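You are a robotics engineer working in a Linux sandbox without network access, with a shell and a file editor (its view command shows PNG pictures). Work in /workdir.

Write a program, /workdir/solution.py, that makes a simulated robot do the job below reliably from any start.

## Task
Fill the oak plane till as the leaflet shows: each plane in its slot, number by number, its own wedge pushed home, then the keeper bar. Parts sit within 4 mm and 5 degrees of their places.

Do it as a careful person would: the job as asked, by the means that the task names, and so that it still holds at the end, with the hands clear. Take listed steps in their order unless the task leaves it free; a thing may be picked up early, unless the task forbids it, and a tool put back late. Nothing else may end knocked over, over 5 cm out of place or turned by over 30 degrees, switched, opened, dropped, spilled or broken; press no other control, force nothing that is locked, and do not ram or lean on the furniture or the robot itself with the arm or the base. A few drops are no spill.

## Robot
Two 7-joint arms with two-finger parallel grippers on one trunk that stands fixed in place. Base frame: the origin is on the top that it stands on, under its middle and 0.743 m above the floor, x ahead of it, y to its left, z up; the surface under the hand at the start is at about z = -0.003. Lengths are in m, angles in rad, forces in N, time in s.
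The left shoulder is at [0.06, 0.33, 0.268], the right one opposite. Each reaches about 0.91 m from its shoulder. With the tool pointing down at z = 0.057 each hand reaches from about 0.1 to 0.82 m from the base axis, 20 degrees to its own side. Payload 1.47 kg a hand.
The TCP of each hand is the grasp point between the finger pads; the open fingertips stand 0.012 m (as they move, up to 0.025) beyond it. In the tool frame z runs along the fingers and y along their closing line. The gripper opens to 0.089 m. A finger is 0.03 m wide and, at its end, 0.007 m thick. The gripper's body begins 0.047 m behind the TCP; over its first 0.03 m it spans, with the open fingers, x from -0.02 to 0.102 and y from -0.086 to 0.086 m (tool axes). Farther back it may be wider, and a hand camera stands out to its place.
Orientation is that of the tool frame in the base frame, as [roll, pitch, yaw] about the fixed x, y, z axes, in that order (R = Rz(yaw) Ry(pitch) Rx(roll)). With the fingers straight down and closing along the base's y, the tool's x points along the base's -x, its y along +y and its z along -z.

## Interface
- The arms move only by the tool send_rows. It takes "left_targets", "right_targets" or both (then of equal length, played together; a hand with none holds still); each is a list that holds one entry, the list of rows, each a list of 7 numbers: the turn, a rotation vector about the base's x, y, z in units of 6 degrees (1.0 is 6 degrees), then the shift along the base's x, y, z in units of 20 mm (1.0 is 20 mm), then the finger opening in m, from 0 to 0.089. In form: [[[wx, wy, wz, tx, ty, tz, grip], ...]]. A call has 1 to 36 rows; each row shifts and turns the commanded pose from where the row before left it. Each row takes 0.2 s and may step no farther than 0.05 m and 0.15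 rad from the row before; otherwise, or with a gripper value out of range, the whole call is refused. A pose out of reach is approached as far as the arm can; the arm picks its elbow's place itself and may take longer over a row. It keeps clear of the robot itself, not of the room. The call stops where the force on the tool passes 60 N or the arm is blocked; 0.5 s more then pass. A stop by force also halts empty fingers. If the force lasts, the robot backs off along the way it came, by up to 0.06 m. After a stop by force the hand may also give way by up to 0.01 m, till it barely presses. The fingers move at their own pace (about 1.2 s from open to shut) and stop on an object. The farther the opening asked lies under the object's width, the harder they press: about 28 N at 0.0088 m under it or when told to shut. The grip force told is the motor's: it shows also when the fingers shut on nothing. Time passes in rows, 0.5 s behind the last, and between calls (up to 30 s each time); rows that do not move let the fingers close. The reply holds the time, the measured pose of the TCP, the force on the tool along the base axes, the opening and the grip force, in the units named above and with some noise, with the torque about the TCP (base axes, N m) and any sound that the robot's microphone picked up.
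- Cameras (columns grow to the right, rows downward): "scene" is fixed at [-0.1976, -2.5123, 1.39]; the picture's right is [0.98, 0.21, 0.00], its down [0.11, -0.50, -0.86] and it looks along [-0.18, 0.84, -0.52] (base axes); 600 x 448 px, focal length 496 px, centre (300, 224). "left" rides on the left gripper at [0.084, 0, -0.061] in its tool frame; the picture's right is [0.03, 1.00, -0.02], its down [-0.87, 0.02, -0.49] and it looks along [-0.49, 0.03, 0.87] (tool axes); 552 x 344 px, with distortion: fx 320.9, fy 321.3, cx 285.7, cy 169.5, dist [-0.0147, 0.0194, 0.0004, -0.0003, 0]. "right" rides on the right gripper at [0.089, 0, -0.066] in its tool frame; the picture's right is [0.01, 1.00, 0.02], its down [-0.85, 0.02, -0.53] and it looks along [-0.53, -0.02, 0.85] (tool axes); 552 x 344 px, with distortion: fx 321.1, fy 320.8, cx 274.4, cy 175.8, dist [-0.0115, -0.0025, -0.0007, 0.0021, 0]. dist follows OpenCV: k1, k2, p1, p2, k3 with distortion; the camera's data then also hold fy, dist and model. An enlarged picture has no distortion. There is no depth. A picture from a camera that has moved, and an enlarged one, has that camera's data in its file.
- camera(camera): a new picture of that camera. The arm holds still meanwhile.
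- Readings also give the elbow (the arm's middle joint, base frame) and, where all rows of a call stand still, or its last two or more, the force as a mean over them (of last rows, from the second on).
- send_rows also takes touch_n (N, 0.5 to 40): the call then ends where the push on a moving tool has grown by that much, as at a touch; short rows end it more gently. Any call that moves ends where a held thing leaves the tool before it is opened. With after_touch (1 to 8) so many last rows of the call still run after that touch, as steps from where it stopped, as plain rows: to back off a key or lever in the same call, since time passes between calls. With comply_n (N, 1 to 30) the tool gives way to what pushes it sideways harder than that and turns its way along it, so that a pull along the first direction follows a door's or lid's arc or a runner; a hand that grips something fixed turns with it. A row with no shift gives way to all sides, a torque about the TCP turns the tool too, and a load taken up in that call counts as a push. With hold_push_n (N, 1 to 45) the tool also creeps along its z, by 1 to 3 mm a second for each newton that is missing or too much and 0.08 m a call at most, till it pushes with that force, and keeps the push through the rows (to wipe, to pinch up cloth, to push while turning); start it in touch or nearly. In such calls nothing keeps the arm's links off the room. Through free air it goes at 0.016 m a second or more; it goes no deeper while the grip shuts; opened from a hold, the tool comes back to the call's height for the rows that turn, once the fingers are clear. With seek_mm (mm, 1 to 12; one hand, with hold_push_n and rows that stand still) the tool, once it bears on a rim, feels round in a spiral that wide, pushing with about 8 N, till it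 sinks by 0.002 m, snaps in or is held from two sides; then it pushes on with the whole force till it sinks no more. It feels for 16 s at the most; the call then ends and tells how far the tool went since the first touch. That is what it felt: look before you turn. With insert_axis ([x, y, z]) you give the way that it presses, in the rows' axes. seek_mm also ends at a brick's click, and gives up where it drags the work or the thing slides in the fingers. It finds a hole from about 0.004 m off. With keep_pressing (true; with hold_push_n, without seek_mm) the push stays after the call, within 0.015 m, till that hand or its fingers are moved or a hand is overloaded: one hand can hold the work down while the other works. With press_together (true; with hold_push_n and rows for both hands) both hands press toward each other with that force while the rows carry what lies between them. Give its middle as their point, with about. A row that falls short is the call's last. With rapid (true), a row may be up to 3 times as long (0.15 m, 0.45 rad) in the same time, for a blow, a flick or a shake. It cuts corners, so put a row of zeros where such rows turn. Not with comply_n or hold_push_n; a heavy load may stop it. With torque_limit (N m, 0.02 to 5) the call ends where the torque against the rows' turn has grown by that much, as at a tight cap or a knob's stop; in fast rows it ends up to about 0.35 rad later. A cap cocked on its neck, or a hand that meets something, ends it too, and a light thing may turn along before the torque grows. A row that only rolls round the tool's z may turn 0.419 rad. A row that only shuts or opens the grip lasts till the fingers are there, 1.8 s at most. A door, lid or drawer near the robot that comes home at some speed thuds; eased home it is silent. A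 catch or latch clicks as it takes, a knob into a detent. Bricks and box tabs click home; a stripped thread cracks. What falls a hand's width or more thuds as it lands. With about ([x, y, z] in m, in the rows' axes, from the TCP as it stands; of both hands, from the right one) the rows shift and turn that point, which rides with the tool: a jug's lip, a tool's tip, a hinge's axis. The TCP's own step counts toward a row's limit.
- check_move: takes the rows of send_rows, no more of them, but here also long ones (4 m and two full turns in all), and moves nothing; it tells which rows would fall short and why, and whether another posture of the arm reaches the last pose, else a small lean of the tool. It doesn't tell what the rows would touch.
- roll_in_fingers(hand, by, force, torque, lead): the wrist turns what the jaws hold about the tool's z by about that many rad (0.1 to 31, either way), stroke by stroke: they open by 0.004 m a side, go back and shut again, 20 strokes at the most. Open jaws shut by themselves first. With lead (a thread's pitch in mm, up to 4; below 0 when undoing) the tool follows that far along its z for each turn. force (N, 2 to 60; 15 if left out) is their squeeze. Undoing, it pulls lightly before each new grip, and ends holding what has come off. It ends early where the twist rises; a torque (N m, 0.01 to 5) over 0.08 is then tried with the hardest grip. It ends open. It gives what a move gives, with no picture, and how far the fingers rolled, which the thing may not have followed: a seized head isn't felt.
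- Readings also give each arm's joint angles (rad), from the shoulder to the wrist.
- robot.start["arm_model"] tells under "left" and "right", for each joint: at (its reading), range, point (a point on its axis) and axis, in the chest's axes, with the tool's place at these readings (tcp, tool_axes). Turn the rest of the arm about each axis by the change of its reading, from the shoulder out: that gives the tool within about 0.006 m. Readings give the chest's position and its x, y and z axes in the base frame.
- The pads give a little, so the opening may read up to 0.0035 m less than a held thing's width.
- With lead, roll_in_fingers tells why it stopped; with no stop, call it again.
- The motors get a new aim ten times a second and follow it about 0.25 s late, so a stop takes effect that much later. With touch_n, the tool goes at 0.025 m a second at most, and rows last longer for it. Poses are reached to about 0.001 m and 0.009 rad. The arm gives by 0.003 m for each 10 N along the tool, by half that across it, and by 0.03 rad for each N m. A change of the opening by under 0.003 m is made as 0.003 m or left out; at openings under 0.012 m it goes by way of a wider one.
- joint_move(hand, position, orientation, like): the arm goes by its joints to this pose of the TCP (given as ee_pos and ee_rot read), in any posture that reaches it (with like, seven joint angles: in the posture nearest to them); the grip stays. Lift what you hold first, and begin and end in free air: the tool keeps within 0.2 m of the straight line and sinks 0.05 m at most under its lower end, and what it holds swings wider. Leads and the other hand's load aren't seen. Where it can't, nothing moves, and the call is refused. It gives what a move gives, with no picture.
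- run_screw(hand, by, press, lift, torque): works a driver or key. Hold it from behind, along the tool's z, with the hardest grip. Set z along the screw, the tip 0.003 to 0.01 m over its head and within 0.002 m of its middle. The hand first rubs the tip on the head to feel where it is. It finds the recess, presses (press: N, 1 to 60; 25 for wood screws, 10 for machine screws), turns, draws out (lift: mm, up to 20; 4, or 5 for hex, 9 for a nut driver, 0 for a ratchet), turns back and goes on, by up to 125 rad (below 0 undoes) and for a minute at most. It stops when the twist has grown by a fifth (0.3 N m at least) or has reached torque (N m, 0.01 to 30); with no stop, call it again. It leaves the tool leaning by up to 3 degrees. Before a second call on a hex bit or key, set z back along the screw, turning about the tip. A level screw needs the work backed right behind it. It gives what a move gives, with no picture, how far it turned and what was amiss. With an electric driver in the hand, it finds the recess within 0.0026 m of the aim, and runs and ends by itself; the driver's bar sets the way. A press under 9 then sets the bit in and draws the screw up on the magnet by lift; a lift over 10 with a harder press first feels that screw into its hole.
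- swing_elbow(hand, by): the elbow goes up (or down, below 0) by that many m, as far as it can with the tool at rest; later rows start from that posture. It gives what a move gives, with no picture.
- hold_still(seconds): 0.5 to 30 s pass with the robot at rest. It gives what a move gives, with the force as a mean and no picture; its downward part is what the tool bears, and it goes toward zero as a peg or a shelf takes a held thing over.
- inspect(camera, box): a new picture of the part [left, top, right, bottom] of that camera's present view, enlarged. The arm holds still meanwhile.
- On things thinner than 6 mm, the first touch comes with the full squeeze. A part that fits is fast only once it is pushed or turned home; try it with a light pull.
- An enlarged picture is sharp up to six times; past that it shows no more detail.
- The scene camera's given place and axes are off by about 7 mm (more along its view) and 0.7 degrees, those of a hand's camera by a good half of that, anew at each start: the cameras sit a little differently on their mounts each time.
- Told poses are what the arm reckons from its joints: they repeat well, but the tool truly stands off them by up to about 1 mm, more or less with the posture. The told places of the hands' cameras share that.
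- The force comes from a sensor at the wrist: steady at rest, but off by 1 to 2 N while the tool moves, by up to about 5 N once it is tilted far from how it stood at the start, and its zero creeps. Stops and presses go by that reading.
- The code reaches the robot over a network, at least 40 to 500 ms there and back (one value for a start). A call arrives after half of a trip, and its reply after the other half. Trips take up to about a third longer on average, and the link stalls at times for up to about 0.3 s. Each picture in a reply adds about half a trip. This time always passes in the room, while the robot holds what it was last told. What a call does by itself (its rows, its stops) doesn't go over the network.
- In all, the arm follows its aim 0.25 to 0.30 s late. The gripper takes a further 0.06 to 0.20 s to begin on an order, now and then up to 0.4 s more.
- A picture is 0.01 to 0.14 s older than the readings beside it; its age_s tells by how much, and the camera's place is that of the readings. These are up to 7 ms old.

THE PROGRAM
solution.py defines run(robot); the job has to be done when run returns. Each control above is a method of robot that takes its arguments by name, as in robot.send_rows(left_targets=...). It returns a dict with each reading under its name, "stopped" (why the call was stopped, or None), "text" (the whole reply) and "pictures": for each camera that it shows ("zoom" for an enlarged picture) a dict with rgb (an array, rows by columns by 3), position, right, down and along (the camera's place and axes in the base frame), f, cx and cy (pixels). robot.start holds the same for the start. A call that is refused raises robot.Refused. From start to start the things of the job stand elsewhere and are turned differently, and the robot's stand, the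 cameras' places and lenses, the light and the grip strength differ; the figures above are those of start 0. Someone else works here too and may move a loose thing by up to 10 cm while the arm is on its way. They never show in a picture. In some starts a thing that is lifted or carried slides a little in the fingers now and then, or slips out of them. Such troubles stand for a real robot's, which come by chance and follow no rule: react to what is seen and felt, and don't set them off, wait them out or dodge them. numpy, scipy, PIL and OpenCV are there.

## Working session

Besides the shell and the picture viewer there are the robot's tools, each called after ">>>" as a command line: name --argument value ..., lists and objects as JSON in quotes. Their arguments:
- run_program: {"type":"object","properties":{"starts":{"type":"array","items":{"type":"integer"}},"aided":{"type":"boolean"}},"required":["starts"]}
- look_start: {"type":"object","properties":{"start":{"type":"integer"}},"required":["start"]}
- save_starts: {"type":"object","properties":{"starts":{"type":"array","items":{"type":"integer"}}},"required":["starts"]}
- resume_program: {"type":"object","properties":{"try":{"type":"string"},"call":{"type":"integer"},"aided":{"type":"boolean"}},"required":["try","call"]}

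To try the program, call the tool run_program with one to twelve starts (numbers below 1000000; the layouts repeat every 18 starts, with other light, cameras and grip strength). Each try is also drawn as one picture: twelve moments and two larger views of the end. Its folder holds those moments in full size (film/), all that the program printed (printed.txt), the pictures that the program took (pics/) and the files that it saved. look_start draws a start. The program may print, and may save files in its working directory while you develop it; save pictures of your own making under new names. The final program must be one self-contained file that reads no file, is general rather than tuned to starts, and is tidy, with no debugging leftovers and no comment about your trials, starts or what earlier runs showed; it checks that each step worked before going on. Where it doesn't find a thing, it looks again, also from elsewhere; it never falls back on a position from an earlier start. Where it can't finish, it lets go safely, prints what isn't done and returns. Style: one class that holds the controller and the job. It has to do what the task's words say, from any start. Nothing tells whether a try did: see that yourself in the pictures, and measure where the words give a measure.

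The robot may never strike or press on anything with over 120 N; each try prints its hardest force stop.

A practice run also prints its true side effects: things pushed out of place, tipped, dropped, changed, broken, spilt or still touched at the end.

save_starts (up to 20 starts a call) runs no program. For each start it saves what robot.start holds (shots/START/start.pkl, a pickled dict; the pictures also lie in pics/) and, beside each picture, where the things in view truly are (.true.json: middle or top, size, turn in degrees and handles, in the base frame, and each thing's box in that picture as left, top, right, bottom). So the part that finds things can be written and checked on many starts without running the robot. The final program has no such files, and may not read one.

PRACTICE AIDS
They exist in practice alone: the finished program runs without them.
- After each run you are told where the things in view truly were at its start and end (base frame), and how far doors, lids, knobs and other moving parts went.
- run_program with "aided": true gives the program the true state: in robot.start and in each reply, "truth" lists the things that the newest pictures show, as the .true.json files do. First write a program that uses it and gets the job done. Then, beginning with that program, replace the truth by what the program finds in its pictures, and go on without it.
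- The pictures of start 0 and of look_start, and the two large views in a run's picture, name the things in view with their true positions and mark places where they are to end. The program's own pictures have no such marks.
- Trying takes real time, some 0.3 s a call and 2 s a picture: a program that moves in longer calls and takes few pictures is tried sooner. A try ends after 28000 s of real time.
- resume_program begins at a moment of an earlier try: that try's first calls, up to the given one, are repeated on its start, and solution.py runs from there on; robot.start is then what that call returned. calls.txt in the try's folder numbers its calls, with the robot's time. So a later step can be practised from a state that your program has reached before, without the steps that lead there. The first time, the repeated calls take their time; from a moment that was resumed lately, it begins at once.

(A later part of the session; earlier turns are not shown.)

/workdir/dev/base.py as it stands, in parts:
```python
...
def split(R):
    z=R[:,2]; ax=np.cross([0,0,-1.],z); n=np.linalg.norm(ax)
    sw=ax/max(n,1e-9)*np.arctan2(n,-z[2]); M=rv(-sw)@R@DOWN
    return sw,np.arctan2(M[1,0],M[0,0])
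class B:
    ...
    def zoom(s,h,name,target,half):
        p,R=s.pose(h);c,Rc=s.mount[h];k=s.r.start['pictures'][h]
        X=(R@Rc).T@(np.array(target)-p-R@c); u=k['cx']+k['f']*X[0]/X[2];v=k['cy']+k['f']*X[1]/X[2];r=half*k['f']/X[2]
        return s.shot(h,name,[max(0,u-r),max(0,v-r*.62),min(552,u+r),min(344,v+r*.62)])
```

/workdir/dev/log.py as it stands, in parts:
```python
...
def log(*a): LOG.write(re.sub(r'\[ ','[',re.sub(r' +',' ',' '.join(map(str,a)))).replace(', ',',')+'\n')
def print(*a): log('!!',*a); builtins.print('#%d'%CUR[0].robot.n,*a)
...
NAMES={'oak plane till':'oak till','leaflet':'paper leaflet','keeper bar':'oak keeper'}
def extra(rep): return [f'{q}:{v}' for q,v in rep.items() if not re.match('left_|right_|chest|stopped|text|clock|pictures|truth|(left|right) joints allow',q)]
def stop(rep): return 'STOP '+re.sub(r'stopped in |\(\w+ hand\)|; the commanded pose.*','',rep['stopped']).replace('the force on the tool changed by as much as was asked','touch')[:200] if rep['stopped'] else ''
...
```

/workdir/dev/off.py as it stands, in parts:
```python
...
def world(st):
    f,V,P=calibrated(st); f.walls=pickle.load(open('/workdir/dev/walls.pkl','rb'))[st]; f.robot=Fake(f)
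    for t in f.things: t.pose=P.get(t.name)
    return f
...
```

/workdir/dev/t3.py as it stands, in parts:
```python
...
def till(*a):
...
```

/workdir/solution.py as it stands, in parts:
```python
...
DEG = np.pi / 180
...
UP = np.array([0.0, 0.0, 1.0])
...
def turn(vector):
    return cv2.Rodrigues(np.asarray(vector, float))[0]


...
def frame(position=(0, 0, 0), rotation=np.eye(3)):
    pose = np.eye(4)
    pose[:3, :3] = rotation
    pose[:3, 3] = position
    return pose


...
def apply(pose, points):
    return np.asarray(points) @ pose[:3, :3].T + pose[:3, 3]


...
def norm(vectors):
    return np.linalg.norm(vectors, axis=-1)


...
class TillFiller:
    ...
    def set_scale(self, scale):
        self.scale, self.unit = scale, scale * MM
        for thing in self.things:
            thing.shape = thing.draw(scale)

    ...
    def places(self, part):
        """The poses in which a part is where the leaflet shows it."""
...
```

```bash
cd /workdir && cat > dev/ends.py <<'EOF'
import cv2,glob,sys,numpy as np
L=[]
for r in sorted(glob.glob('/workdir/runs/%s_*'%sys.argv[1])):
    z=sorted(glob.glob(r+'/pics/*.png'))
    im=cv2.imread(r+'/film.png')[600:,640:]
    im=cv2.resize(im,(480,300),interpolation=cv2.INTER_AREA); cv2.putText(im,r.split('_')[-1],(4,16),0,.6,(255,255,255),2); L.append(im)
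while len(L)%3: L.append(L[0]*0)
cv2.imwrite('/workdir/dev/ends.png',np.vstack([np.hstack(L[i:i+3]) for i in range(0,len(L),3)]))
EOF
python3 dev/ends.py 048; ls runs/048_start29 runs/048_start29/film; ls runs/048_start29/pics | tail -4; ls runs/048_start29/pics | wc -l; md5sum solution.py
```

```text
runs/048_start29:
calls.txt
film
film.png
pics
printed.txt
solution.py

runs/048_start29/film:
00_0s.png
01_56s.png
02_98s.png
03_150s.png
04_210s.png
05_296s.png
06_369s.png
07_511s.png
08_708s.png
09_927s.png
10_1028s.png
11_1164s.png
594_zoom.json
594_zoom.png
598_zoom.json
598_zoom.png
248
52ff2c5a78d30617e3c3a15c8e0f4015  solution.py
```

View /workdir/dev/ends.png

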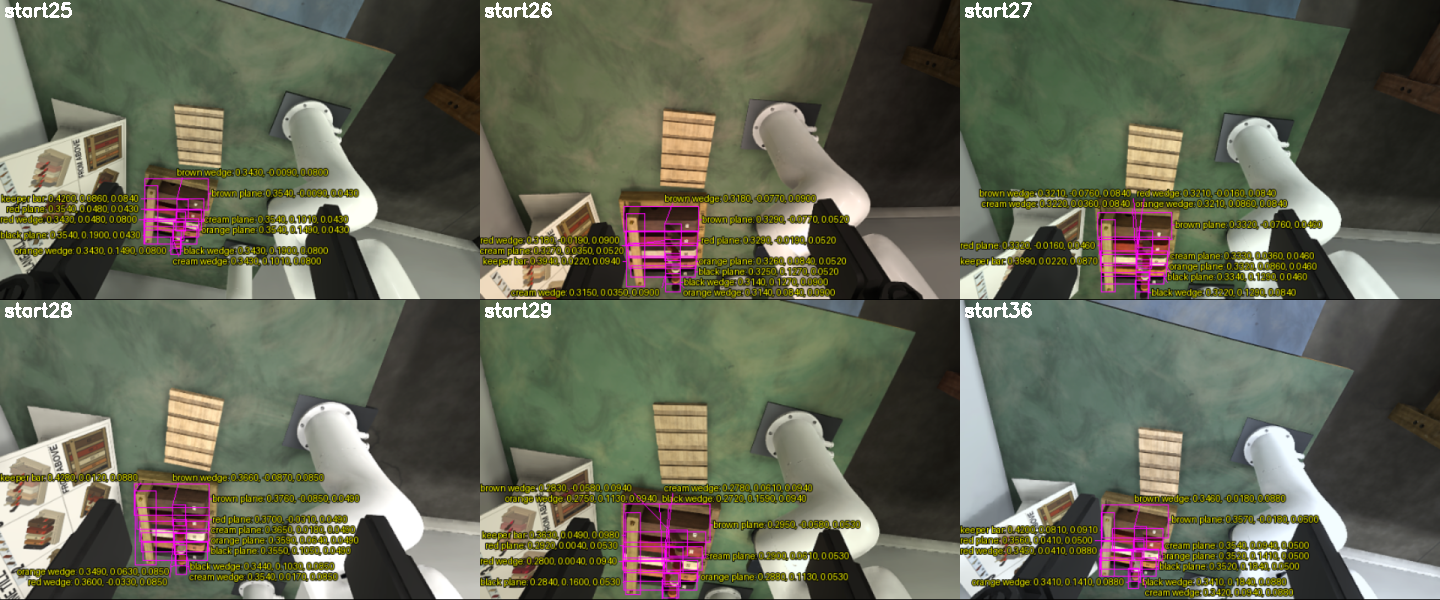

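>>> run_program --starts '[32,33,34,1801,36003,540006]'

```text
start 32: the program ran to its end; ended at 697 s after 412 calls; force stops 0; side effects: none; picture: runs/049_start32/film.png
truly, at the start (base frame, m): black plane middle [0.119, 0.545, 0.029], turned -148.0 degrees; black wedge middle [0.525, -0.263, 0.007], turned -109.0 degrees; orange plane middle [0.312, 0.225, 0.029], turned -169.0 degrees; orange wedge middle [0.344, -0.156, 0.015], turned -5.0 degrees; cream plane middle [0.383, 0.387, 0.029], turned -168.0 degrees; cream wedge middle [0.34, -0.201, 0.015], turned -5.0 degrees; red plane middle [0.316, 0.311, 0.029], turned -179.0 degrees; red wedge middle [0.328, -0.334, 0.015], turned -5.0 degrees; brown plane middle [0.201, 0.451, 0.029], turned -165.0 degrees; brown wedge middle [0.336, -0.245, 0.015], turned -5.0 degrees; keeper bar middle [0.347, -0.44, 0.003], turned -167.0 degrees; oak plane till middle [0.347, 0.051, 0.05], turned -84.0 degrees; leaflet middle [0.611, 0.108, 0.128], turned -84.0 degrees; wedge rest middle [0.333, -0.245, 0.003], turned -95.0 degrees
truly, at the end (base frame, m): black plane middle [0.34, 0.155, 0.049], turned -174.0 degrees; black wedge middle [0.329, 0.154, 0.086], turned -173.0 degrees; orange plane middle [0.345, 0.114, 0.049], turned -174.0 degrees; orange wedge middle [0.334, 0.113, 0.086], turned -174.0 degrees; cream plane middle [0.35, 0.066, 0.049], turned -174.0 degrees; cream wedge middle [0.339, 0.065, 0.086], turned -174.0 degrees; red plane middle [0.356, 0.015, 0.049], turned -174.0 degrees; red wedge middle [0.345, 0.014, 0.086], turned -174.0 degrees; brown plane middle [0.362, -0.043, 0.049], turned -174.0 degrees; brown wedge middle [0.351, -0.044, 0.086], turned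 -174.0 degrees; keeper bar middle [0.416, 0.059, 0.09], turned -84.0 degrees
truly, parts that move: flat brown box inner wall turns from 90 (shut) to 0 (open) degrees: -0 at the start, -0 to -0 on the way, -0 at the end
Trouble: the brown plane slipped out of the left hand.
The till is filled.

start 33: the program ran to its end; ended at 750 s after 397 calls; force stops 0; side effects: none; picture: runs/049_start33/film.png
truly, at the start (base frame, m): black plane middle [0.347, 0.22, 0.029], turned -178.0 degrees; black wedge middle [0.327, -0.306, 0.013], turned -171.0 degrees; orange plane middle [0.297, 0.272, 0.029], turned -172.0 degrees; orange wedge middle [0.309, -0.183, 0.013], turned -171.0 degrees; cream plane middle [0.28, 0.534, 0.029], turned -155.0 degrees; cream wedge middle [0.438, -0.244, 0.005], turned -101.0 degrees; red plane middle [0.213, 0.412, 0.029], turned 173.0 degrees; red wedge middle [0.321, -0.265, 0.013], turned -171.0 degrees; brown plane middle [0.299, 0.337, 0.029], turned 6.0 degrees; brown wedge middle [0.315, -0.224, 0.013], turned -171.0 degrees; keeper bar middle [0.463, -0.411, 0.0], turned 14.0 degrees; leaflet middle [0.596, -0.022, 0.125], turned -86.0 degrees; oak plane till middle [0.328, 0.02, 0.052], turned -85.0 degrees; wedge rest middle [0.319, -0.266, 0.0], turned -81.0 degrees
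truly, at the end (base frame, m): black plane middle [0.322, 0.134, 0.051], turned -175.0 degrees; black wedge middle [0.309, 0.133, 0.091], turned -175.0 degrees; orange plane middle [0.326, 0.089, 0.051], turned -175.0 degrees; orange wedge middle [0.314, 0.087, 0.091], turned -175.0 degrees; cream plane middle [0.331, 0.036, 0.051], turned -175.0 degrees; cream wedge middle [0.318, 0.035, 0.091], turned -175.0 degrees; red plane middle [0.336, -0.021, 0.051], turned -174.0 degrees; red wedge middle [0.324, -0.022, 0.091], turned -175.0 degrees; brown plane middle [0.341, -0.083, 0.051], turned -174.0 degrees; brown wedge middle [0.329, -0.085, 0.091], turned -174.0 degrees; keeper bar middle [0.403, 0.027, 0.095], turned 95.0 degrees
truly, parts that move: flat brown box inner wall turns from 90 (shut) to 0 (open) degrees: -0 at the start, -0 to -0 on the way, -0 at the end; flat brown box wall top turns from 90 (shut) to 0 (open) degrees: -0 at the start, -0 to -0 on the way, -0 at the end
The till is filled.

start 34: the program ran to its end; ended at 710 s after 397 calls; force stops 0; side effects: none; picture: runs/049_start34/film.png
truly, at the start (base frame, m): black plane middle [0.26, 0.484, 0.029], turned 180.0 degrees; black wedge middle [0.563, -0.06, 0.005], turned -180.0 degrees; orange plane middle [0.333, 0.423, 0.029], turned 17.0 degrees; cream plane middle [0.247, 0.631, 0.029], turned 171.0 degrees; cream wedge middle [0.47, -0.169, 0.005], turned -145.0 degrees; red plane middle [0.358, 0.734, 0.029], turned -2.0 degrees; red wedge middle [0.282, -0.049, 0.013], turned -165.0 degrees; brown plane middle [0.112, 0.539, 0.029], turned 0.0 degrees; brown wedge middle [0.271, -0.007, 0.013], turned -165.0 degrees; keeper bar middle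 [0.403, -0.271, 0.0], turned 15.0 degrees; leaflet middle [0.593, 0.301, 0.125], turned -80.0 degrees; wedge rest middle [0.28, -0.049, 0.0], turned -75.0 degrees; oak plane till middle [0.31, 0.24, 0.052], turned -83.0 degrees
truly, at the end (base frame, m): black plane middle [0.3, 0.354, 0.051], turned -173.0 degrees; black wedge middle [0.288, 0.353, 0.091], turned -172.0 degrees; orange plane middle [0.306, 0.308, 0.051], turned -173.0 degrees; orange wedge middle [0.294, 0.306, 0.092], turned -172.0 degrees; cream plane middle [0.311, 0.256, 0.051], turned -173.0 degrees; cream wedge middle [0.299, 0.255, 0.091], turned -173.0 degrees; red plane middle [0.319, 0.2, 0.051], turned -173.0 degrees; red wedge middle [0.307, 0.199, 0.091], turned -174.0 degrees; brown plane middle [0.326, 0.138, 0.051], turned -173.0 degrees; brown wedge middle [0.314, 0.136, 0.091], turned -173.0 degrees; keeper bar middle [0.385, 0.25, 0.096], turned 97.0 degrees
truly, parts that move: flat brown box inner wall turns from 90 (shut) to 0 (open) degrees: -0 at the start, -0 to -0 on the way, -0 at the end; flat brown box wall top turns from 90 (shut) to 0 (open) degrees: -0 at the start, -0 to -0 on the way, -0 at the end; flat brown box front wall turns from 90 (shut) to 0 (open) degrees: -0 at the start, -0 to -0 on the way, -0 at the end; flat brown box left front ear turns from 90 (shut) to 0 (open) degrees: -0 at the start, -0 to -0 on the way, -0 at the end
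Trouble: the red wedge slipped out of the right hand.
The till is filled.

start 1801: the program ran to its end; ended at 856 s after 455 calls; force stops 0; side effects: none; picture: runs/049_start1801/film.png
truly, at the start (base frame, m): black plane middle [0.257, 0.421, 0.025], turned 174.0 degrees; black wedge middle [0.341, -0.109, 0.012], turned 172.0 degrees; orange plane middle [0.289, 0.268, 0.025], turned 176.0 degrees; orange wedge middle [0.323, -0.234, 0.012], turned 172.0 degrees; cream plane middle [0.252, 0.485, 0.025], turned 5.0 degrees; cream wedge middle [0.329, -0.192, 0.012], turned 172.0 degrees; red plane middle [0.348, 0.579, 0.025], turned -5.0 degrees; red wedge middle [0.317, -0.275, 0.012], turned 172.0 degrees; brown plane middle [0.284, 0.344, 0.025], turned -171.0 degrees; brown wedge middle [0.335, -0.151, 0.012], turned 172.0 degrees; keeper bar middle [0.282, -0.402, -0.001], turned 136.0 degrees; leaflet middle [0.588, 0.021, 0.125], turned -100.0 degrees; oak plane till middle [0.34, 0.072, 0.046], turned -94.0 degrees; wedge rest middle [0.327, -0.192, 0.0], turned -98.0 degrees
truly, at the end (base frame, m): black plane middle [0.35, 0.176, 0.045], turned 176.0 degrees; black wedge middle [0.339, 0.177, 0.081], turned 176.0 degrees; orange plane middle [0.348, 0.133, 0.045], turned 176.0 degrees; orange wedge middle [0.337, 0.133, 0.081], turned 177.0 degrees; cream plane middle [0.345, 0.087, 0.045], turned 176.0 degrees; cream wedge middle [0.334, 0.087, 0.081], turned 176.0 degrees; red plane middle [0.341, 0.035, 0.045], turned 177.0 degrees; red wedge middle [0.33, 0.035, 0.081], turned 176.0 degrees; brown plane middle [0.339, -0.021, 0.045], turned 176.0 degrees; brown wedge middle [0.328, -0.02, 0.081], turned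 176.0 degrees; keeper bar middle [0.408, 0.068, 0.085], turned -94.0 degrees
truly, parts that move: flat brown box inner wall turns from 90 (shut) to 0 (open) degrees: -0 at the start, -0 to -0 on the way, -0 at the end
Trouble: the red plane slipped out of the left hand.
Trouble: there was no room to hold the red plane.
Trouble: there was no room to hold the red plane.
The till is filled.

start 36003: the program ran to its end; ended at 645 s after 363 calls; force stops 0; side effects: none; picture: runs/049_start36003/film.png
truly, at the start (base frame, m): black plane middle [0.44, 0.542, 0.036], turned -49.0 degrees; black wedge middle [0.326, -0.277, 0.019], turned 178.0 degrees; orange plane middle [0.341, 0.227, 0.036], turned -179.0 degrees; orange wedge middle [0.332, -0.145, 0.019], turned 178.0 degrees; cream plane middle [0.322, 0.285, 0.036], turned 177.0 degrees; cream wedge middle [0.447, -0.264, 0.012], turned 108.0 degrees; red plane middle [0.292, 0.437, 0.036], turned 4.0 degrees; red wedge middle [0.328, -0.233, 0.019], turned 178.0 degrees; brown plane middle [0.418, 0.341, 0.036], turned 175.0 degrees; brown wedge middle [0.33, -0.189, 0.019], turned 178.0 degrees; keeper bar middle [0.386, -0.445, 0.007], turned -16.0 degrees; oak plane till middle [0.334, 0.042, 0.06], turned -92.0 degrees; leaflet middle [0.583, 0.051, 0.132], turned -91.0 degrees; wedge rest middle [0.326, -0.233, 0.006], turned -92.0 degrees
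truly, at the end (base frame, m): black plane middle [0.343, 0.158, 0.058], turned 178.0 degrees; black wedge middle [0.33, 0.159, 0.099], turned 178.0 degrees; orange plane middle [0.342, 0.111, 0.058], turned 178.0 degrees; orange wedge middle [0.329, 0.111, 0.099], turned 178.0 degrees; cream plane middle [0.339, 0.058, 0.058], turned 177.0 degrees; cream wedge middle [0.327, 0.059, 0.099], turned 177.0 degrees; red plane middle [0.337, -0.001, 0.058], turned 178.0 degrees; red wedge middle [0.325, 0.0, 0.099], turned 177.0 degrees; brown plane middle [0.334, -0.064, 0.058], turned 178.0 degrees; brown wedge middle [0.322, -0.063, 0.099], turned 177.0 degrees; keeper bar middle [0.41, 0.039, 0.104], turned 87.0 degrees
Trouble: the left arm can't get at the black wedge.
The till is filled.

start 540006: the program ran to its end; ended at 996 s after 496 calls; force stops 0; side effects: none; picture: runs/049_start540006/film.png
truly, at the start (base frame, m): black plane middle [0.378, 0.154, 0.028], turned 179.0 degrees; black wedge middle [0.267, -0.382, 0.014], turned -161.0 degrees; orange plane middle [0.383, 0.241, 0.028], turned -162.0 degrees; orange wedge middle [0.23, -0.272, 0.014], turned -161.0 degrees; cream plane middle [0.374, 0.44, 0.028], turned 158.0 degrees; cream wedge middle [0.28, -0.419, 0.014], turned -161.0 degrees; red plane middle [0.329, 0.107, 0.028], turned 1.0 degrees; red wedge middle [0.255, -0.345, 0.014], turned -161.0 degrees; brown plane middle [0.254, 0.321, 0.028], turned -4.0 degrees; brown wedge middle [0.242, -0.309, 0.014], turned -161.0 degrees; keeper bar middle [0.445, -0.481, 0.002], turned 87.0 degrees; leaflet middle [0.579, -0.095, 0.128], turned -83.0 degrees; oak plane till middle [0.316, -0.083, 0.05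], turned -89.0 degrees
truly, at the end (base frame, m): black plane middle [0.319, 0.021, 0.049], turned -179.0 degrees; black wedge middle [0.308, 0.021, 0.086], turned -179.0 degrees; orange plane middle [0.32, -0.021, 0.049], turned -179.0 degrees; orange wedge middle [0.308, -0.021, 0.086], turned -179.0 degrees; cream plane middle [0.32, -0.069, 0.049], turned -179.0 degrees; cream wedge middle [0.309, -0.069, 0.086], turned -179.0 degrees; red plane middle [0.32, -0.121, 0.049], turned -180.0 degrees; red wedge middle [0.309, -0.121, 0.086], turned -179.0 degrees; brown plane middle [0.322, -0.178, 0.049], turned -179.0 degrees; brown wedge middle [0.31, -0.179, 0.086], turned -179.0 degrees; keeper bar middle [0.386, -0.082, 0.089], turned 91.0 degrees
Trouble: the fingers didn't get round the brown plane.
Trouble: the oak keeper slipped out of the right hand.
Trouble: the oak keeper slipped out of the right hand.
The till is filled.
```

>>> run_program --starts '[902,7204,90005,180012,360013,720017]'

```text
start 902: the program ran to its end; ended at 777 s after 390 calls; force stops 0; side effects: none; picture: runs/050_start902/film.png
truly, at the start (base frame, m): black plane middle [0.209, 0.568, 0.031], turned 27.0 degrees; black wedge middle [0.464, -0.181, 0.01], turned 83.0 degrees; orange plane middle [0.314, 0.324, 0.031], turned 14.0 degrees; orange wedge middle [0.303, -0.107, 0.018], turned 179.0 degrees; cream plane middle [0.324, 0.458, 0.031], turned -178.0 degrees; cream wedge middle [0.3, -0.282, 0.018], turned 179.0 degrees; red plane middle [0.276, 0.243, 0.031], turned 15.0 degrees; red wedge middle [0.301, -0.194, 0.018], turned 179.0 degrees; brown plane middle [0.323, 0.397, 0.031], turned 178.0 degrees; brown wedge middle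 [0.302, -0.151, 0.018], turned 179.0 degrees; keeper bar middle [0.26, -0.468, 0.005], turned 170.0 degrees; leaflet middle [0.564, 0.154, 0.132], turned -76.0 degrees; oak plane till middle [0.321, 0.072, 0.051], turned -84.0 degrees; wedge rest middle [0.299, -0.194, 0.006], turned -91.0 degrees
truly, at the end (base frame, m): black plane middle [0.315, 0.173, 0.05], turned -174.0 degrees; black wedge middle [0.304, 0.172, 0.085], turned -173.0 degrees; orange plane middle [0.319, 0.132, 0.05], turned -174.0 degrees; orange wedge middle [0.309, 0.131, 0.085], turned -173.0 degrees; cream plane middle [0.324, 0.087, 0.05], turned -174.0 degrees; cream wedge middle [0.313, 0.085, 0.085], turned -173.0 degrees; red plane middle [0.329, 0.036, 0.05], turned -174.0 degrees; red wedge middle [0.318, 0.035, 0.085], turned -175.0 degrees; brown plane middle [0.336, -0.018, 0.05], turned -174.0 degrees; brown wedge middle [0.325, -0.019, 0.085], turned -173.0 degrees; keeper bar middle [0.388, 0.079, 0.089], turned -84.0 degrees
truly, parts that move: flat brown box inner wall turns from 90 (shut) to 0 (open) degrees: -0 at the start, -0 to -0 on the way, -0 at the end; flat brown box wall top turns from 90 (shut) to 0 (open) degrees: -0 at the start, -0 to -0 on the way, -0 at the end; flat brown box front wall turns from 90 (shut) to 0 (open) degrees: -0 at the start, -0 to -0 on the way, -0 at the end
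The till is filled.

start 7204: the program ran to its end; ended at 709 s after 366 calls; force stops 0; side effects: none; picture: runs/050_start7204/film.png
truly, at the start (base frame, m): black plane middle [0.321, 0.365, 0.026], turned -4.0 degrees; black wedge middle [0.227, -0.14, 0.012], turned 14.0 degrees; orange plane middle [0.409, 0.663, 0.026], turned -144.0 degrees; orange wedge middle [0.197, -0.017, 0.012], turned 14.0 degrees; cream plane middle [0.43, 0.474, 0.026], turned -10.0 degrees; cream wedge middle [0.237, -0.181, 0.012], turned 14.0 degrees; red plane middle [0.36, 0.556, 0.026], turned 173.0 degrees; red wedge middle [0.439, -0.126, 0.005], turned 94.0 degrees; brown plane middle [0.274, 0.449, 0.026], turned 163.0 degrees; brown wedge middle [0.207, -0.058, 0.012], turned 14.0 degrees; keeper bar middle [0.465, -0.332, 0.0], turned -142.0 degrees; leaflet middle [0.596, 0.209, 0.126], turned -89.0 degrees; oak plane till middle [0.344, 0.184, 0.048], turned -95.0 degrees; wedge rest middle [0.215, -0.098, 0.0], turned -76.0 degrees
truly, at the end (base frame, m): black plane middle [0.357, 0.288, 0.047], turned 175.0 degrees; black wedge middle [0.346, 0.289, 0.084], turned 176.0 degrees; orange plane middle [0.354, 0.246, 0.047], turned 175.0 degrees; orange wedge middle [0.343, 0.247, 0.084], turned 175.0 degrees; cream plane middle [0.35, 0.198, 0.047], turned 175.0 degrees; cream wedge middle [0.339, 0.199, 0.084], turned 175.0 degrees; red plane middle [0.346, 0.146, 0.047], turned 175.0 degrees; red wedge middle [0.335, 0.147, 0.084], turned 175.0 degrees; brown plane middle [0.341, 0.089, 0.047], turned 175.0 degrees; brown wedge middle [0.33, 0.09, 0.084], turned 175.0 degrees; keeper bar middle [0.414, 0.179, 0.088], turned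 -95.0 degrees
truly, parts that move: flat brown box inner wall turns from 90 (shut) to 0 (open) degrees: -0 at the start, -0 to -0 on the way, -0 at the end
The till is filled.

start 90005: the program ran to its end; ended at 1353 s after 539 calls; force stops 0; side effects: none; picture: runs/050_start90005/film.png
truly, at the start (base frame, m): black plane middle [0.275, 0.498, 0.035], turned 169.0 degrees; black wedge middle [0.33, -0.309, 0.019], turned -177.0 degrees; orange plane middle [0.278, 0.201, 0.035], turned 173.0 degrees; orange wedge middle [0.425, -0.261, 0.011], turned 92.0 degrees; cream plane middle [0.303, 0.358, 0.035], turned 178.0 degrees; cream wedge middle [0.467, -0.367, 0.011], turned 164.0 degrees; red plane middle [0.37, 0.417, 0.035], turned -177.0 degrees; red wedge middle [0.328, -0.268, 0.019], turned -177.0 degrees; brown plane middle [0.328, 0.288, 0.035], turned 178.0 degrees; brown wedge middle [0.326, -0.227, 0.019], turned -177.0 degrees; keeper bar middle [0.257, -0.546, 0.006], turned -179.0 degrees; leaflet middle [0.596, 0.011, 0.131], turned -91.0 degrees; oak plane till middle [0.309, 0.006, 0.059], turned -87.0 degrees; wedge rest middle [0.325, -0.268, 0.005], turned -87.0 degrees
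truly, at the end (base frame, m): black plane middle [0.308, 0.124, 0.058], turned -177.0 degrees; black wedge middle [0.296, 0.123, 0.099], turned -177.0 degrees; orange plane middle [0.31, 0.075, 0.058], turned -177.0 degrees; orange wedge middle [0.298, 0.075, 0.099], turned -177.0 degrees; cream plane middle [0.312, 0.023, 0.058], turned -177.0 degrees; cream wedge middle [0.3, 0.022, 0.099], turned -178.0 degrees; red plane middle [0.315, -0.035, 0.058], turned -177.0 degrees; red wedge middle [0.303, -0.036, 0.099], turned -177.0 degrees; brown plane middle [0.318, -0.099, 0.058], turned -177.0 degrees; brown wedge middle [0.306, -0.1, 0.099], turned -177.0 degrees; keeper bar middle [0.386, 0.011, 0.103], turned 93.0 degrees
Trouble: the red wedge sticks in its rest.
Trouble: the brown wedge sticks in its rest.
Trouble: the left arm can't get at the brown wedge.
Trouble: the brown wedge slipped out of the left hand.
The till is filled.

start 180012: the program ran to its end; ended at 837 s after 385 calls; force stops 0; side effects: none; picture: runs/050_start180012/film.png
truly, at the start (base frame, m): black plane middle [0.236, 0.474, 0.03], turned 178.0 degrees; black wedge middle [0.339, -0.196, 0.015], turned 179.0 degrees; orange plane middle [0.247, 0.531, 0.03], turned 168.0 degrees; orange wedge middle [0.341, -0.061, 0.015], turned 179.0 degrees; cream plane middle [0.377, 0.656, 0.03], turned -21.0 degrees; cream wedge middle [0.34, -0.106, 0.015], turned 179.0 degrees; red plane middle [0.284, 0.311, 0.03], turned 177.0 degrees; red wedge middle [0.338, -0.241, 0.015], turned 179.0 degrees; brown plane middle [0.372, 0.401, 0.03], turned 16.0 degrees; brown wedge middle [0.339, -0.151, 0.015], turned 179.0 degrees; keeper bar middle [0.363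, -0.342, 0.002], turned 20.0 degrees; leaflet middle [0.571, 0.066, 0.127], turned -92.0 degrees; oak plane till middle [0.324, 0.125, 0.053], turned -92.0 degrees; wedge rest middle [0.337, -0.151, 0.002], turned -91.0 degrees
truly, at the end (base frame, m): black plane middle [0.332, 0.237, 0.052], turned 178.0 degrees; black wedge middle [0.32, 0.237, 0.091], turned 178.0 degrees; orange plane middle [0.331, 0.192, 0.052], turned 178.0 degrees; orange wedge middle [0.319, 0.192, 0.091], turned 179.0 degrees; cream plane middle [0.329, 0.142, 0.052], turned 178.0 degrees; cream wedge middle [0.317, 0.142, 0.091], turned 179.0 degrees; red plane middle [0.328, 0.085, 0.052], turned 179.0 degrees; red wedge middle [0.315, 0.085, 0.092], turned 178.0 degrees; brown plane middle [0.326, 0.024, 0.052], turned 178.0 degrees; brown wedge middle [0.314, 0.024, 0.091], turned 178.0 degrees; keeper bar middle [0.398, 0.123, 0.095], turned -92.0 degrees
Trouble: the cream plane slipped out of the left hand.
The till is filled.

start 360013: the program ran to its end; ended at 1395 s after 579 calls; force stops 0; side effects: none; picture: runs/050_start360013/film.png
truly, at the start (base frame, m): black plane middle [0.366, 0.309, 0.03], turned 173.0 degrees; black wedge middle [0.305, -0.343, 0.014], turned -173.0 degrees; orange plane middle [0.283, 0.202, 0.03], turned 170.0 degrees; orange wedge middle [0.291, -0.221, 0.014], turned -173.0 degrees; cream plane middle [0.329, 0.5, 0.03], turned -132.0 degrees; cream wedge middle [0.421, -0.357, 0.005], turned 81.0 degrees; red plane middle [0.361, 0.379, 0.03], turned -173.0 degrees; red wedge middle [0.295, -0.262, 0.014], turned -173.0 degrees; brown plane middle [0.384, 0.255, 0.03], turned 173.0 degrees; brown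 wedge middle [0.3, -0.302, 0.014], turned -173.0 degrees; keeper bar middle [0.402, -0.525, 0.001], turned -164.0 degrees; leaflet middle [0.612, -0.004, 0.126], turned -97.0 degrees; oak plane till middle [0.335, -0.014, 0.053], turned -95.0 degrees; wedge rest middle [0.298, -0.303, 0.0], turned -83.0 degrees
truly, at the end (base frame, m): black plane middle [0.349, 0.101, 0.052], turned 175.0 degrees; black wedge middle [0.336, 0.102, 0.093], turned 175.0 degrees; orange plane middle [0.345, 0.054, 0.052], turned 175.0 degrees; orange wedge middle [0.332, 0.055, 0.093], turned 175.0 degrees; cream plane middle [0.341, 0.001, 0.052], turned 175.0 degrees; cream wedge middle [0.328, 0.002, 0.093], turned 176.0 degrees; red plane middle [0.336, -0.057, 0.052], turned 175.0 degrees; red wedge middle [0.324, -0.056, 0.093], turned 175.0 degrees; brown plane middle [0.331, -0.12, 0.052], turned 175.0 degrees; brown wedge middle [0.318, -0.118, 0.093], turned 175.0 degrees; keeper bar middle [0.411, -0.02, 0.097], turned 85.0 degrees
truly, parts that move: flat brown box inner wall turns from 90 (shut) to 0 (open) degrees: -0 at the start, -0 to -0 on the way, -0 at the end
Trouble: the brown wedge sticks in its rest.
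Trouble: the brown wedge slipped out of the right hand.
Trouble: there was no room to hold the brown wedge.
The till is filled.

start 720017: the program ran to its end; ended at 913 s after 428 calls; force stops 0; side effects: none; picture: runs/050_start720017/film.png
truly, at the start (base frame, m): black plane middle [0.337, 0.261, 0.027], turned -8.0 degrees; black wedge middle [0.427, -0.314, 0.003], turned -144.0 degrees; orange plane middle [0.253, 0.496, 0.027], turned -140.0 degrees; orange wedge middle [0.275, -0.184, 0.012], turned 174.0 degrees; cream plane middle [0.373, 0.385, 0.027], turned 175.0 degrees; cream wedge middle [0.257, -0.359, 0.012], turned 174.0 degrees; red plane middle [0.33, 0.181, 0.027], turned -6.0 degrees; red wedge middle [0.266, -0.272, 0.012], turned 174.0 degrees; brown plane middle [0.317, 0.317, 0.027], turned -12.0 degrees; brown wedge middle [0.271, -0.228, 0.012], turned 174.0 degrees; keeper bar middle [0.235, -0.482, -0.001], turned 19.0 degrees; leaflet middle [0.558, -0.015, 0.124], turned -92.0 degrees; oak plane till middle [0.289, 0.002, 0.049], turned -96.0 degrees
truly, at the end (base frame, m): black plane middle [0.306, 0.114, 0.048], turned 174.0 degrees; black wedge middle [0.294, 0.115, 0.088], turned 174.0 degrees; orange plane middle [0.301, 0.067, 0.048], turned 174.0 degrees; orange wedge middle [0.289, 0.068, 0.088], turned 174.0 degrees; cream plane middle [0.296, 0.018, 0.048], turned 174.0 degrees; cream wedge middle [0.284, 0.019, 0.088], turned 174.0 degrees; red plane middle [0.29, -0.038, 0.048], turned 174.0 degrees; red wedge middle [0.278, -0.037, 0.088], turned 174.0 degrees; brown plane middle [0.284, -0.099, 0.048], turned 174.0 degrees; brown wedge middle [0.272, -0.098, 0.088],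 turned 174.0 degrees; keeper bar middle [0.364, -0.005, 0.092], turned -96.0 degrees
truly, parts that move: flat brown box inner wall turns from 90 (shut) to 0 (open) degrees: -0 at the start, -0 to -0 on the way, -0 at the end
Trouble: the brown plane slipped out of the left hand.
The till is filled.
```

```bash
cd /workdir/dev && cat > t51.py <<'EOF'
"""true end poses against the places (till at the start; plane, wedge x5; keeper)"""
from off import *
D="""25 350 86 44 -90|354 190 43 180|343 190 80 180|354 149 43 180|343 149 80 180|354 101 43 180|343 101 80 180|354 48 43 180|343 48 80 179|354 -9 43 180|343 -9 80 180|420 86 84 90
26 324 20 53 -89|325 127 52 -179|314 127 90 -179|326 84 52 -179|314 84 90 -179|327 35 52 -179|315 35 90 -179|329 -19 52 -179|318 -19 90 -179|329 -77 52 -179|318 -77 90 -180|394 22 94 -89
27 329 22 47 -90|334 129 46 180|322 129 84 180|332 86 46 180|321 86 84 179|333 36 46 180|322 36 84 180|332 -16 46 180|321 -16 84 180|332 -76 46 180|321 -76 84 179|399 22 87 -90
28 362 5 50 -84|355 105 49 -173|344 103 85 -173|359 64 49 -173|349 63 85 -173|365 18 49 -174|354 17 85 -174|370 -31 49 -173|360 -33 85 -174|376 -85 49 -173|366 -87 85 -173|428 12 88 96
29 287 46 54 -87|284 160 53 -177|272 159 94 -177|288 113 53 -177|275 113 94 -177|290 61 53 -177|278 61 94 -177|292 4 53 -177|280 4 94 -177|295 -58 53 -177|283 -58 94 -177|363 49 98 -87
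36 351 79 51 -88|352 184 50 -178|341 184 88 -178|352 141 50 -178|341 141 88 -178|354 94 50 -178|342 94 88 -178|356 41 50 -178|345 41 88 -179|357 -18 50 -178|346 -18 88 -178|420 81 91 -88
32 347 51 50 -84|340 155 49 -174|329 154 86 -173|345 114 49 -174|334 113 86 -174|350 66 49 -174|339 65 86 -174|356 15 49 -174|345 14 86 -174|362 -43 49 -174|351 -44 86 -174|416 59 90 -84
33 328 20 52 -85|322 134 51 -175|309 133 91 -175|326 89 51 -175|314 87 91 -175|331 36 51 -175|318 35 91 -175|336 -21 51 -174|324 -22 91 -175|341 -83 51 -174|329 -85 91 -174|403 27 95 95
34 310 240 52 -83|300 354 51 -173|288 353 91 -172|306 308 51 -173|294 306 92 -172|311 256 51 -173|299 255 91 -173|319 200 51 -173|307 199 91 -174|326 138 51 -173|314 136 91 -173|385 250 96 97
1801 340 72 46 -94|350 176 45 176|339 177 81 176|348 133 45 176|337 133 81 177|345 87 45 176|334 87 81 176|341 35 45 177|330 35 81 176|339 -21 45 176|328 -20 81 176|408 68 85 -94
36003 334 42 60 -92|343 158 58 178|330 159 99 178|342 111 58 178|329 111 99 178|339 58 58 177|327 59 99 177|337 -1 58 178|325 0 99 177|334 -64 58 178|322 -63 99 177|410 39 104 87
540006 316 -83 50 -89|319 21 49 -179|308 21 86 -179|320 -21 49 -179|308 -21 86 -179|320 -69 49 -179|309 -69 86 -179|320 -121 49 -180|309 -121 86 -179|322 -178 49 -179|310 -179 86 -179|386 -82 89 91
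902 321 72 51 -84|315 173 50 -174|304 172 85 -173|319 132 50 -174|309 131 85 -173|324 87 50 -174|313 85 85 -173|329 36 50 -174|318 35 85 -175|336 -18 50 -174|325 -19 85 -173|388 79 89 -84
7204 344 184 48 -95|357 288 47 175|346 289 84 176|354 246 47 175|343 247 84 175|350 198 47 175|339 199 84 175|346 146 47 175|335 147 84 175|341 89 47 175|330 90 84 175|414 179 88 -95
90005 309 6 59 -87|308 124 58 -177|296 123 99 -177|310 75 58 -177|298 75 99 -177|312 23 58 -177|300 22 99 -178|315 -35 58 -177|303 -36 99 -177|318 -99 58 -177|306 -100 99 -177|386 11 103 93
180012 324 125 53 -92|332 237 52 178|320 237 91 178|331 192 52 178|319 192 91 179|329 142 52 178|317 142 91 179|328 85 52 179|315 85 92 178|326 24 52 178|314 24 91 178|398 123 95 -92
360013 335 -14 53 -95|349 101 52 175|336 102 93 175|345 54 52 175|332 55 93 175|341 1 52 175|328 2 93 176|336 -57 52 175|324 -56 93 175|331 -120 52 175|318 -118 93 175|411 -20 97 85
720017 289 2 49 -96|306 114 48 174|294 115 88 174|301 67 48 174|289 68 88 174|296 18 48 174|284 19 88 174|290 -38 48 174|278 -37 88 174|284 -99 48 174|272 -98 88 174|364 -5 92 -96"""
f=world(0); f.set_scale(1.0); f.till.pose=frame(-f.till.shape.middle)
for p in f.planes: p.pose=f.places(p)[0]
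order=[t for pw in zip(f.planes,f.wedges) for t in pw]+[f.keeper]
N=np.array([apply(f.places(t)[0],t.shape.middle) for t in order])*1e3
for line in D.split('\n'):
    st,rest=line.split(' ',1); A=np.array([r.split() for r in rest.split('|')],float); yaw=A[0,3]+90
    P=(A[1:,:3]-A[0,:3])@turn(yaw*DEG*UP); s=world(int(st)%18).scale; e=norm(P-s*N)
    a=np.r_[(A[1:11,3]-yaw)%360-180,(A[11,3]-A[0,3]+90)%180-90]
    print(st,'layout',int(st)%18,'scale %.3f worst %.1f mm (%s), %.0f deg'%(s,e.max(),order[e.argmax()].name,abs(a).max()))
EOF
python3 t51.py; cd ..; cat runs/04[89]_*/printed.txt runs/050_*/printed.txt | sed -E 's/(black|orange|cream|red|brown|oak) //; s/(left|right) //' | sort | uniq -c; echo tries with slips: $(grep -l slipped runs/04[89]_*/printed.txt runs/050_*/printed.txt | wc -l); md5sum solution.py runs/04[89]_*/solution.py runs/050_*/solution.py | cut -c1-32 | uniq -c; python3 - <<'E'
import cv2,glob,numpy as np
L=[]
for r in sorted(glob.glob('/workdir/runs/04[89]_*')+glob.glob('/workdir/runs/050_*')):
    im=cv2.imread(sorted(glob.glob(r+'/pics/*zoom.png'))[-1]); k=min(260/im.shape[1],250/im.shape[0]); im=cv2.resize(im,None,fx=k,fy=k,interpolation=cv2.INTER_AREA)
    c=np.zeros((250,260,3),np.uint8); c[:im.shape[0],:im.shape[1]]=im[:250,:260]; cv2.putText(c,r.split('start')[-1],(4,16),0,.55,(0,255,255),2); L.append(c)
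cv2.imwrite('/workdir/dev/ends.png',np.vstack([np.hstack(L[i:i+6]) for i in range(0,18,6)]))
E
grep -niE "trial|start [0-9]|earlier run|layout|debug|todo" solution.py
```

```text
25 layout 7 scale 0.969 worst 1.3 mm (orange wedge), 1 deg
26 layout 8 scale 0.995 worst 1.5 mm (red wedge), 1 deg
27 layout 9 scale 0.987 worst 1.9 mm (black plane), 1 deg
28 layout 10 scale 0.927 worst 2.3 mm (brown wedge), 1 deg
29 layout 11 scale 1.064 worst 1.7 mm (orange plane), 0 deg
36 layout 0 scale 0.978 worst 1.8 mm (black wedge), 1 deg
32 layout 14 scale 0.969 worst 2.4 mm (red wedge), 1 deg
33 layout 15 scale 1.060 worst 1.3 mm (orange plane), 1 deg
34 layout 16 scale 1.060 worst 1.3 mm (red wedge), 1 deg
1801 layout 1 scale 0.955 worst 2.6 mm (brown plane), 1 deg
36003 layout 3 scale 1.074 worst 2.5 mm (orange plane), 1 deg
540006 layout 6 scale 0.969 worst 2.0 mm (orange plane), 1 deg
902 layout 2 scale 0.931 worst 2.6 mm (brown plane), 1 deg
7204 layout 4 scale 0.969 worst 2.2 mm (red plane), 1 deg
90005 layout 5 scale 1.081 worst 2.1 mm (black wedge), 1 deg
180012 layout 12 scale 1.037 worst 2.4 mm (brown plane), 1 deg
360013 layout 13 scale 1.076 worst 1.9 mm (brown plane), 1 deg
720017 layout 17 scale 1.037 worst 2.4 mm (brown plane), 0 deg
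     18 The till is filled.
      2 Trouble: the arm can't get at the wedge.
      1 Trouble: the arm didn't get there: it fell short.
      1 Trouble: the fingers didn't get round the keeper.
      2 Trouble: the fingers didn't get round the plane.
      2 Trouble: the fingers didn't get round the wedge.
      3 Trouble: the keeper slipped out of the hand.
      6 Trouble: the plane slipped out of the hand.
      4 Trouble: the wedge slipped out of the hand.
      3 Trouble: the wedge sticks in its rest.
      2 Trouble: there was no room to hold the plane.
      1 Trouble: there was no room to hold the wedge.
tries with slips: 10
     19 52ff2c5a78d30617e3c3a15c8e0f4015
```

View /workdir/dev/ends.png

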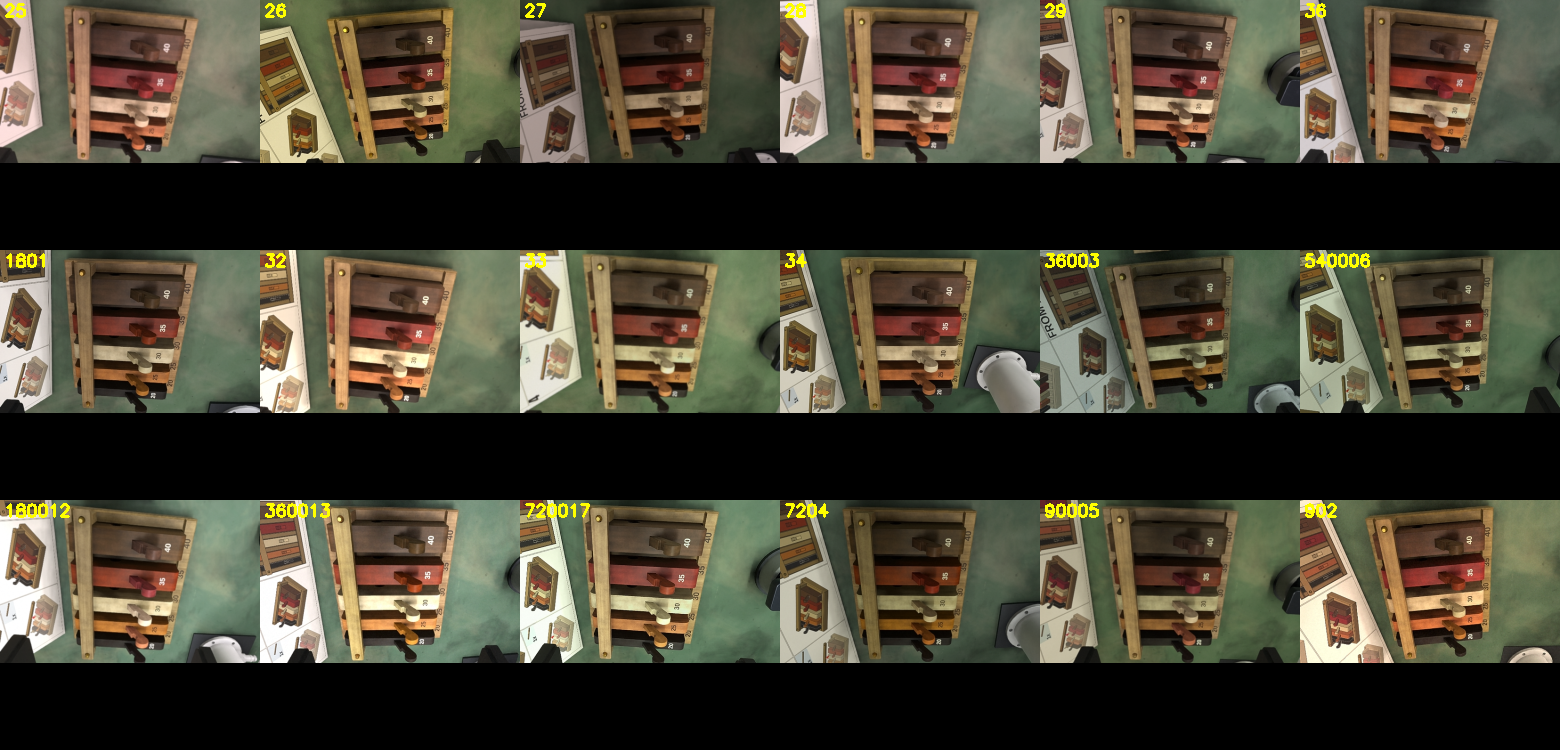

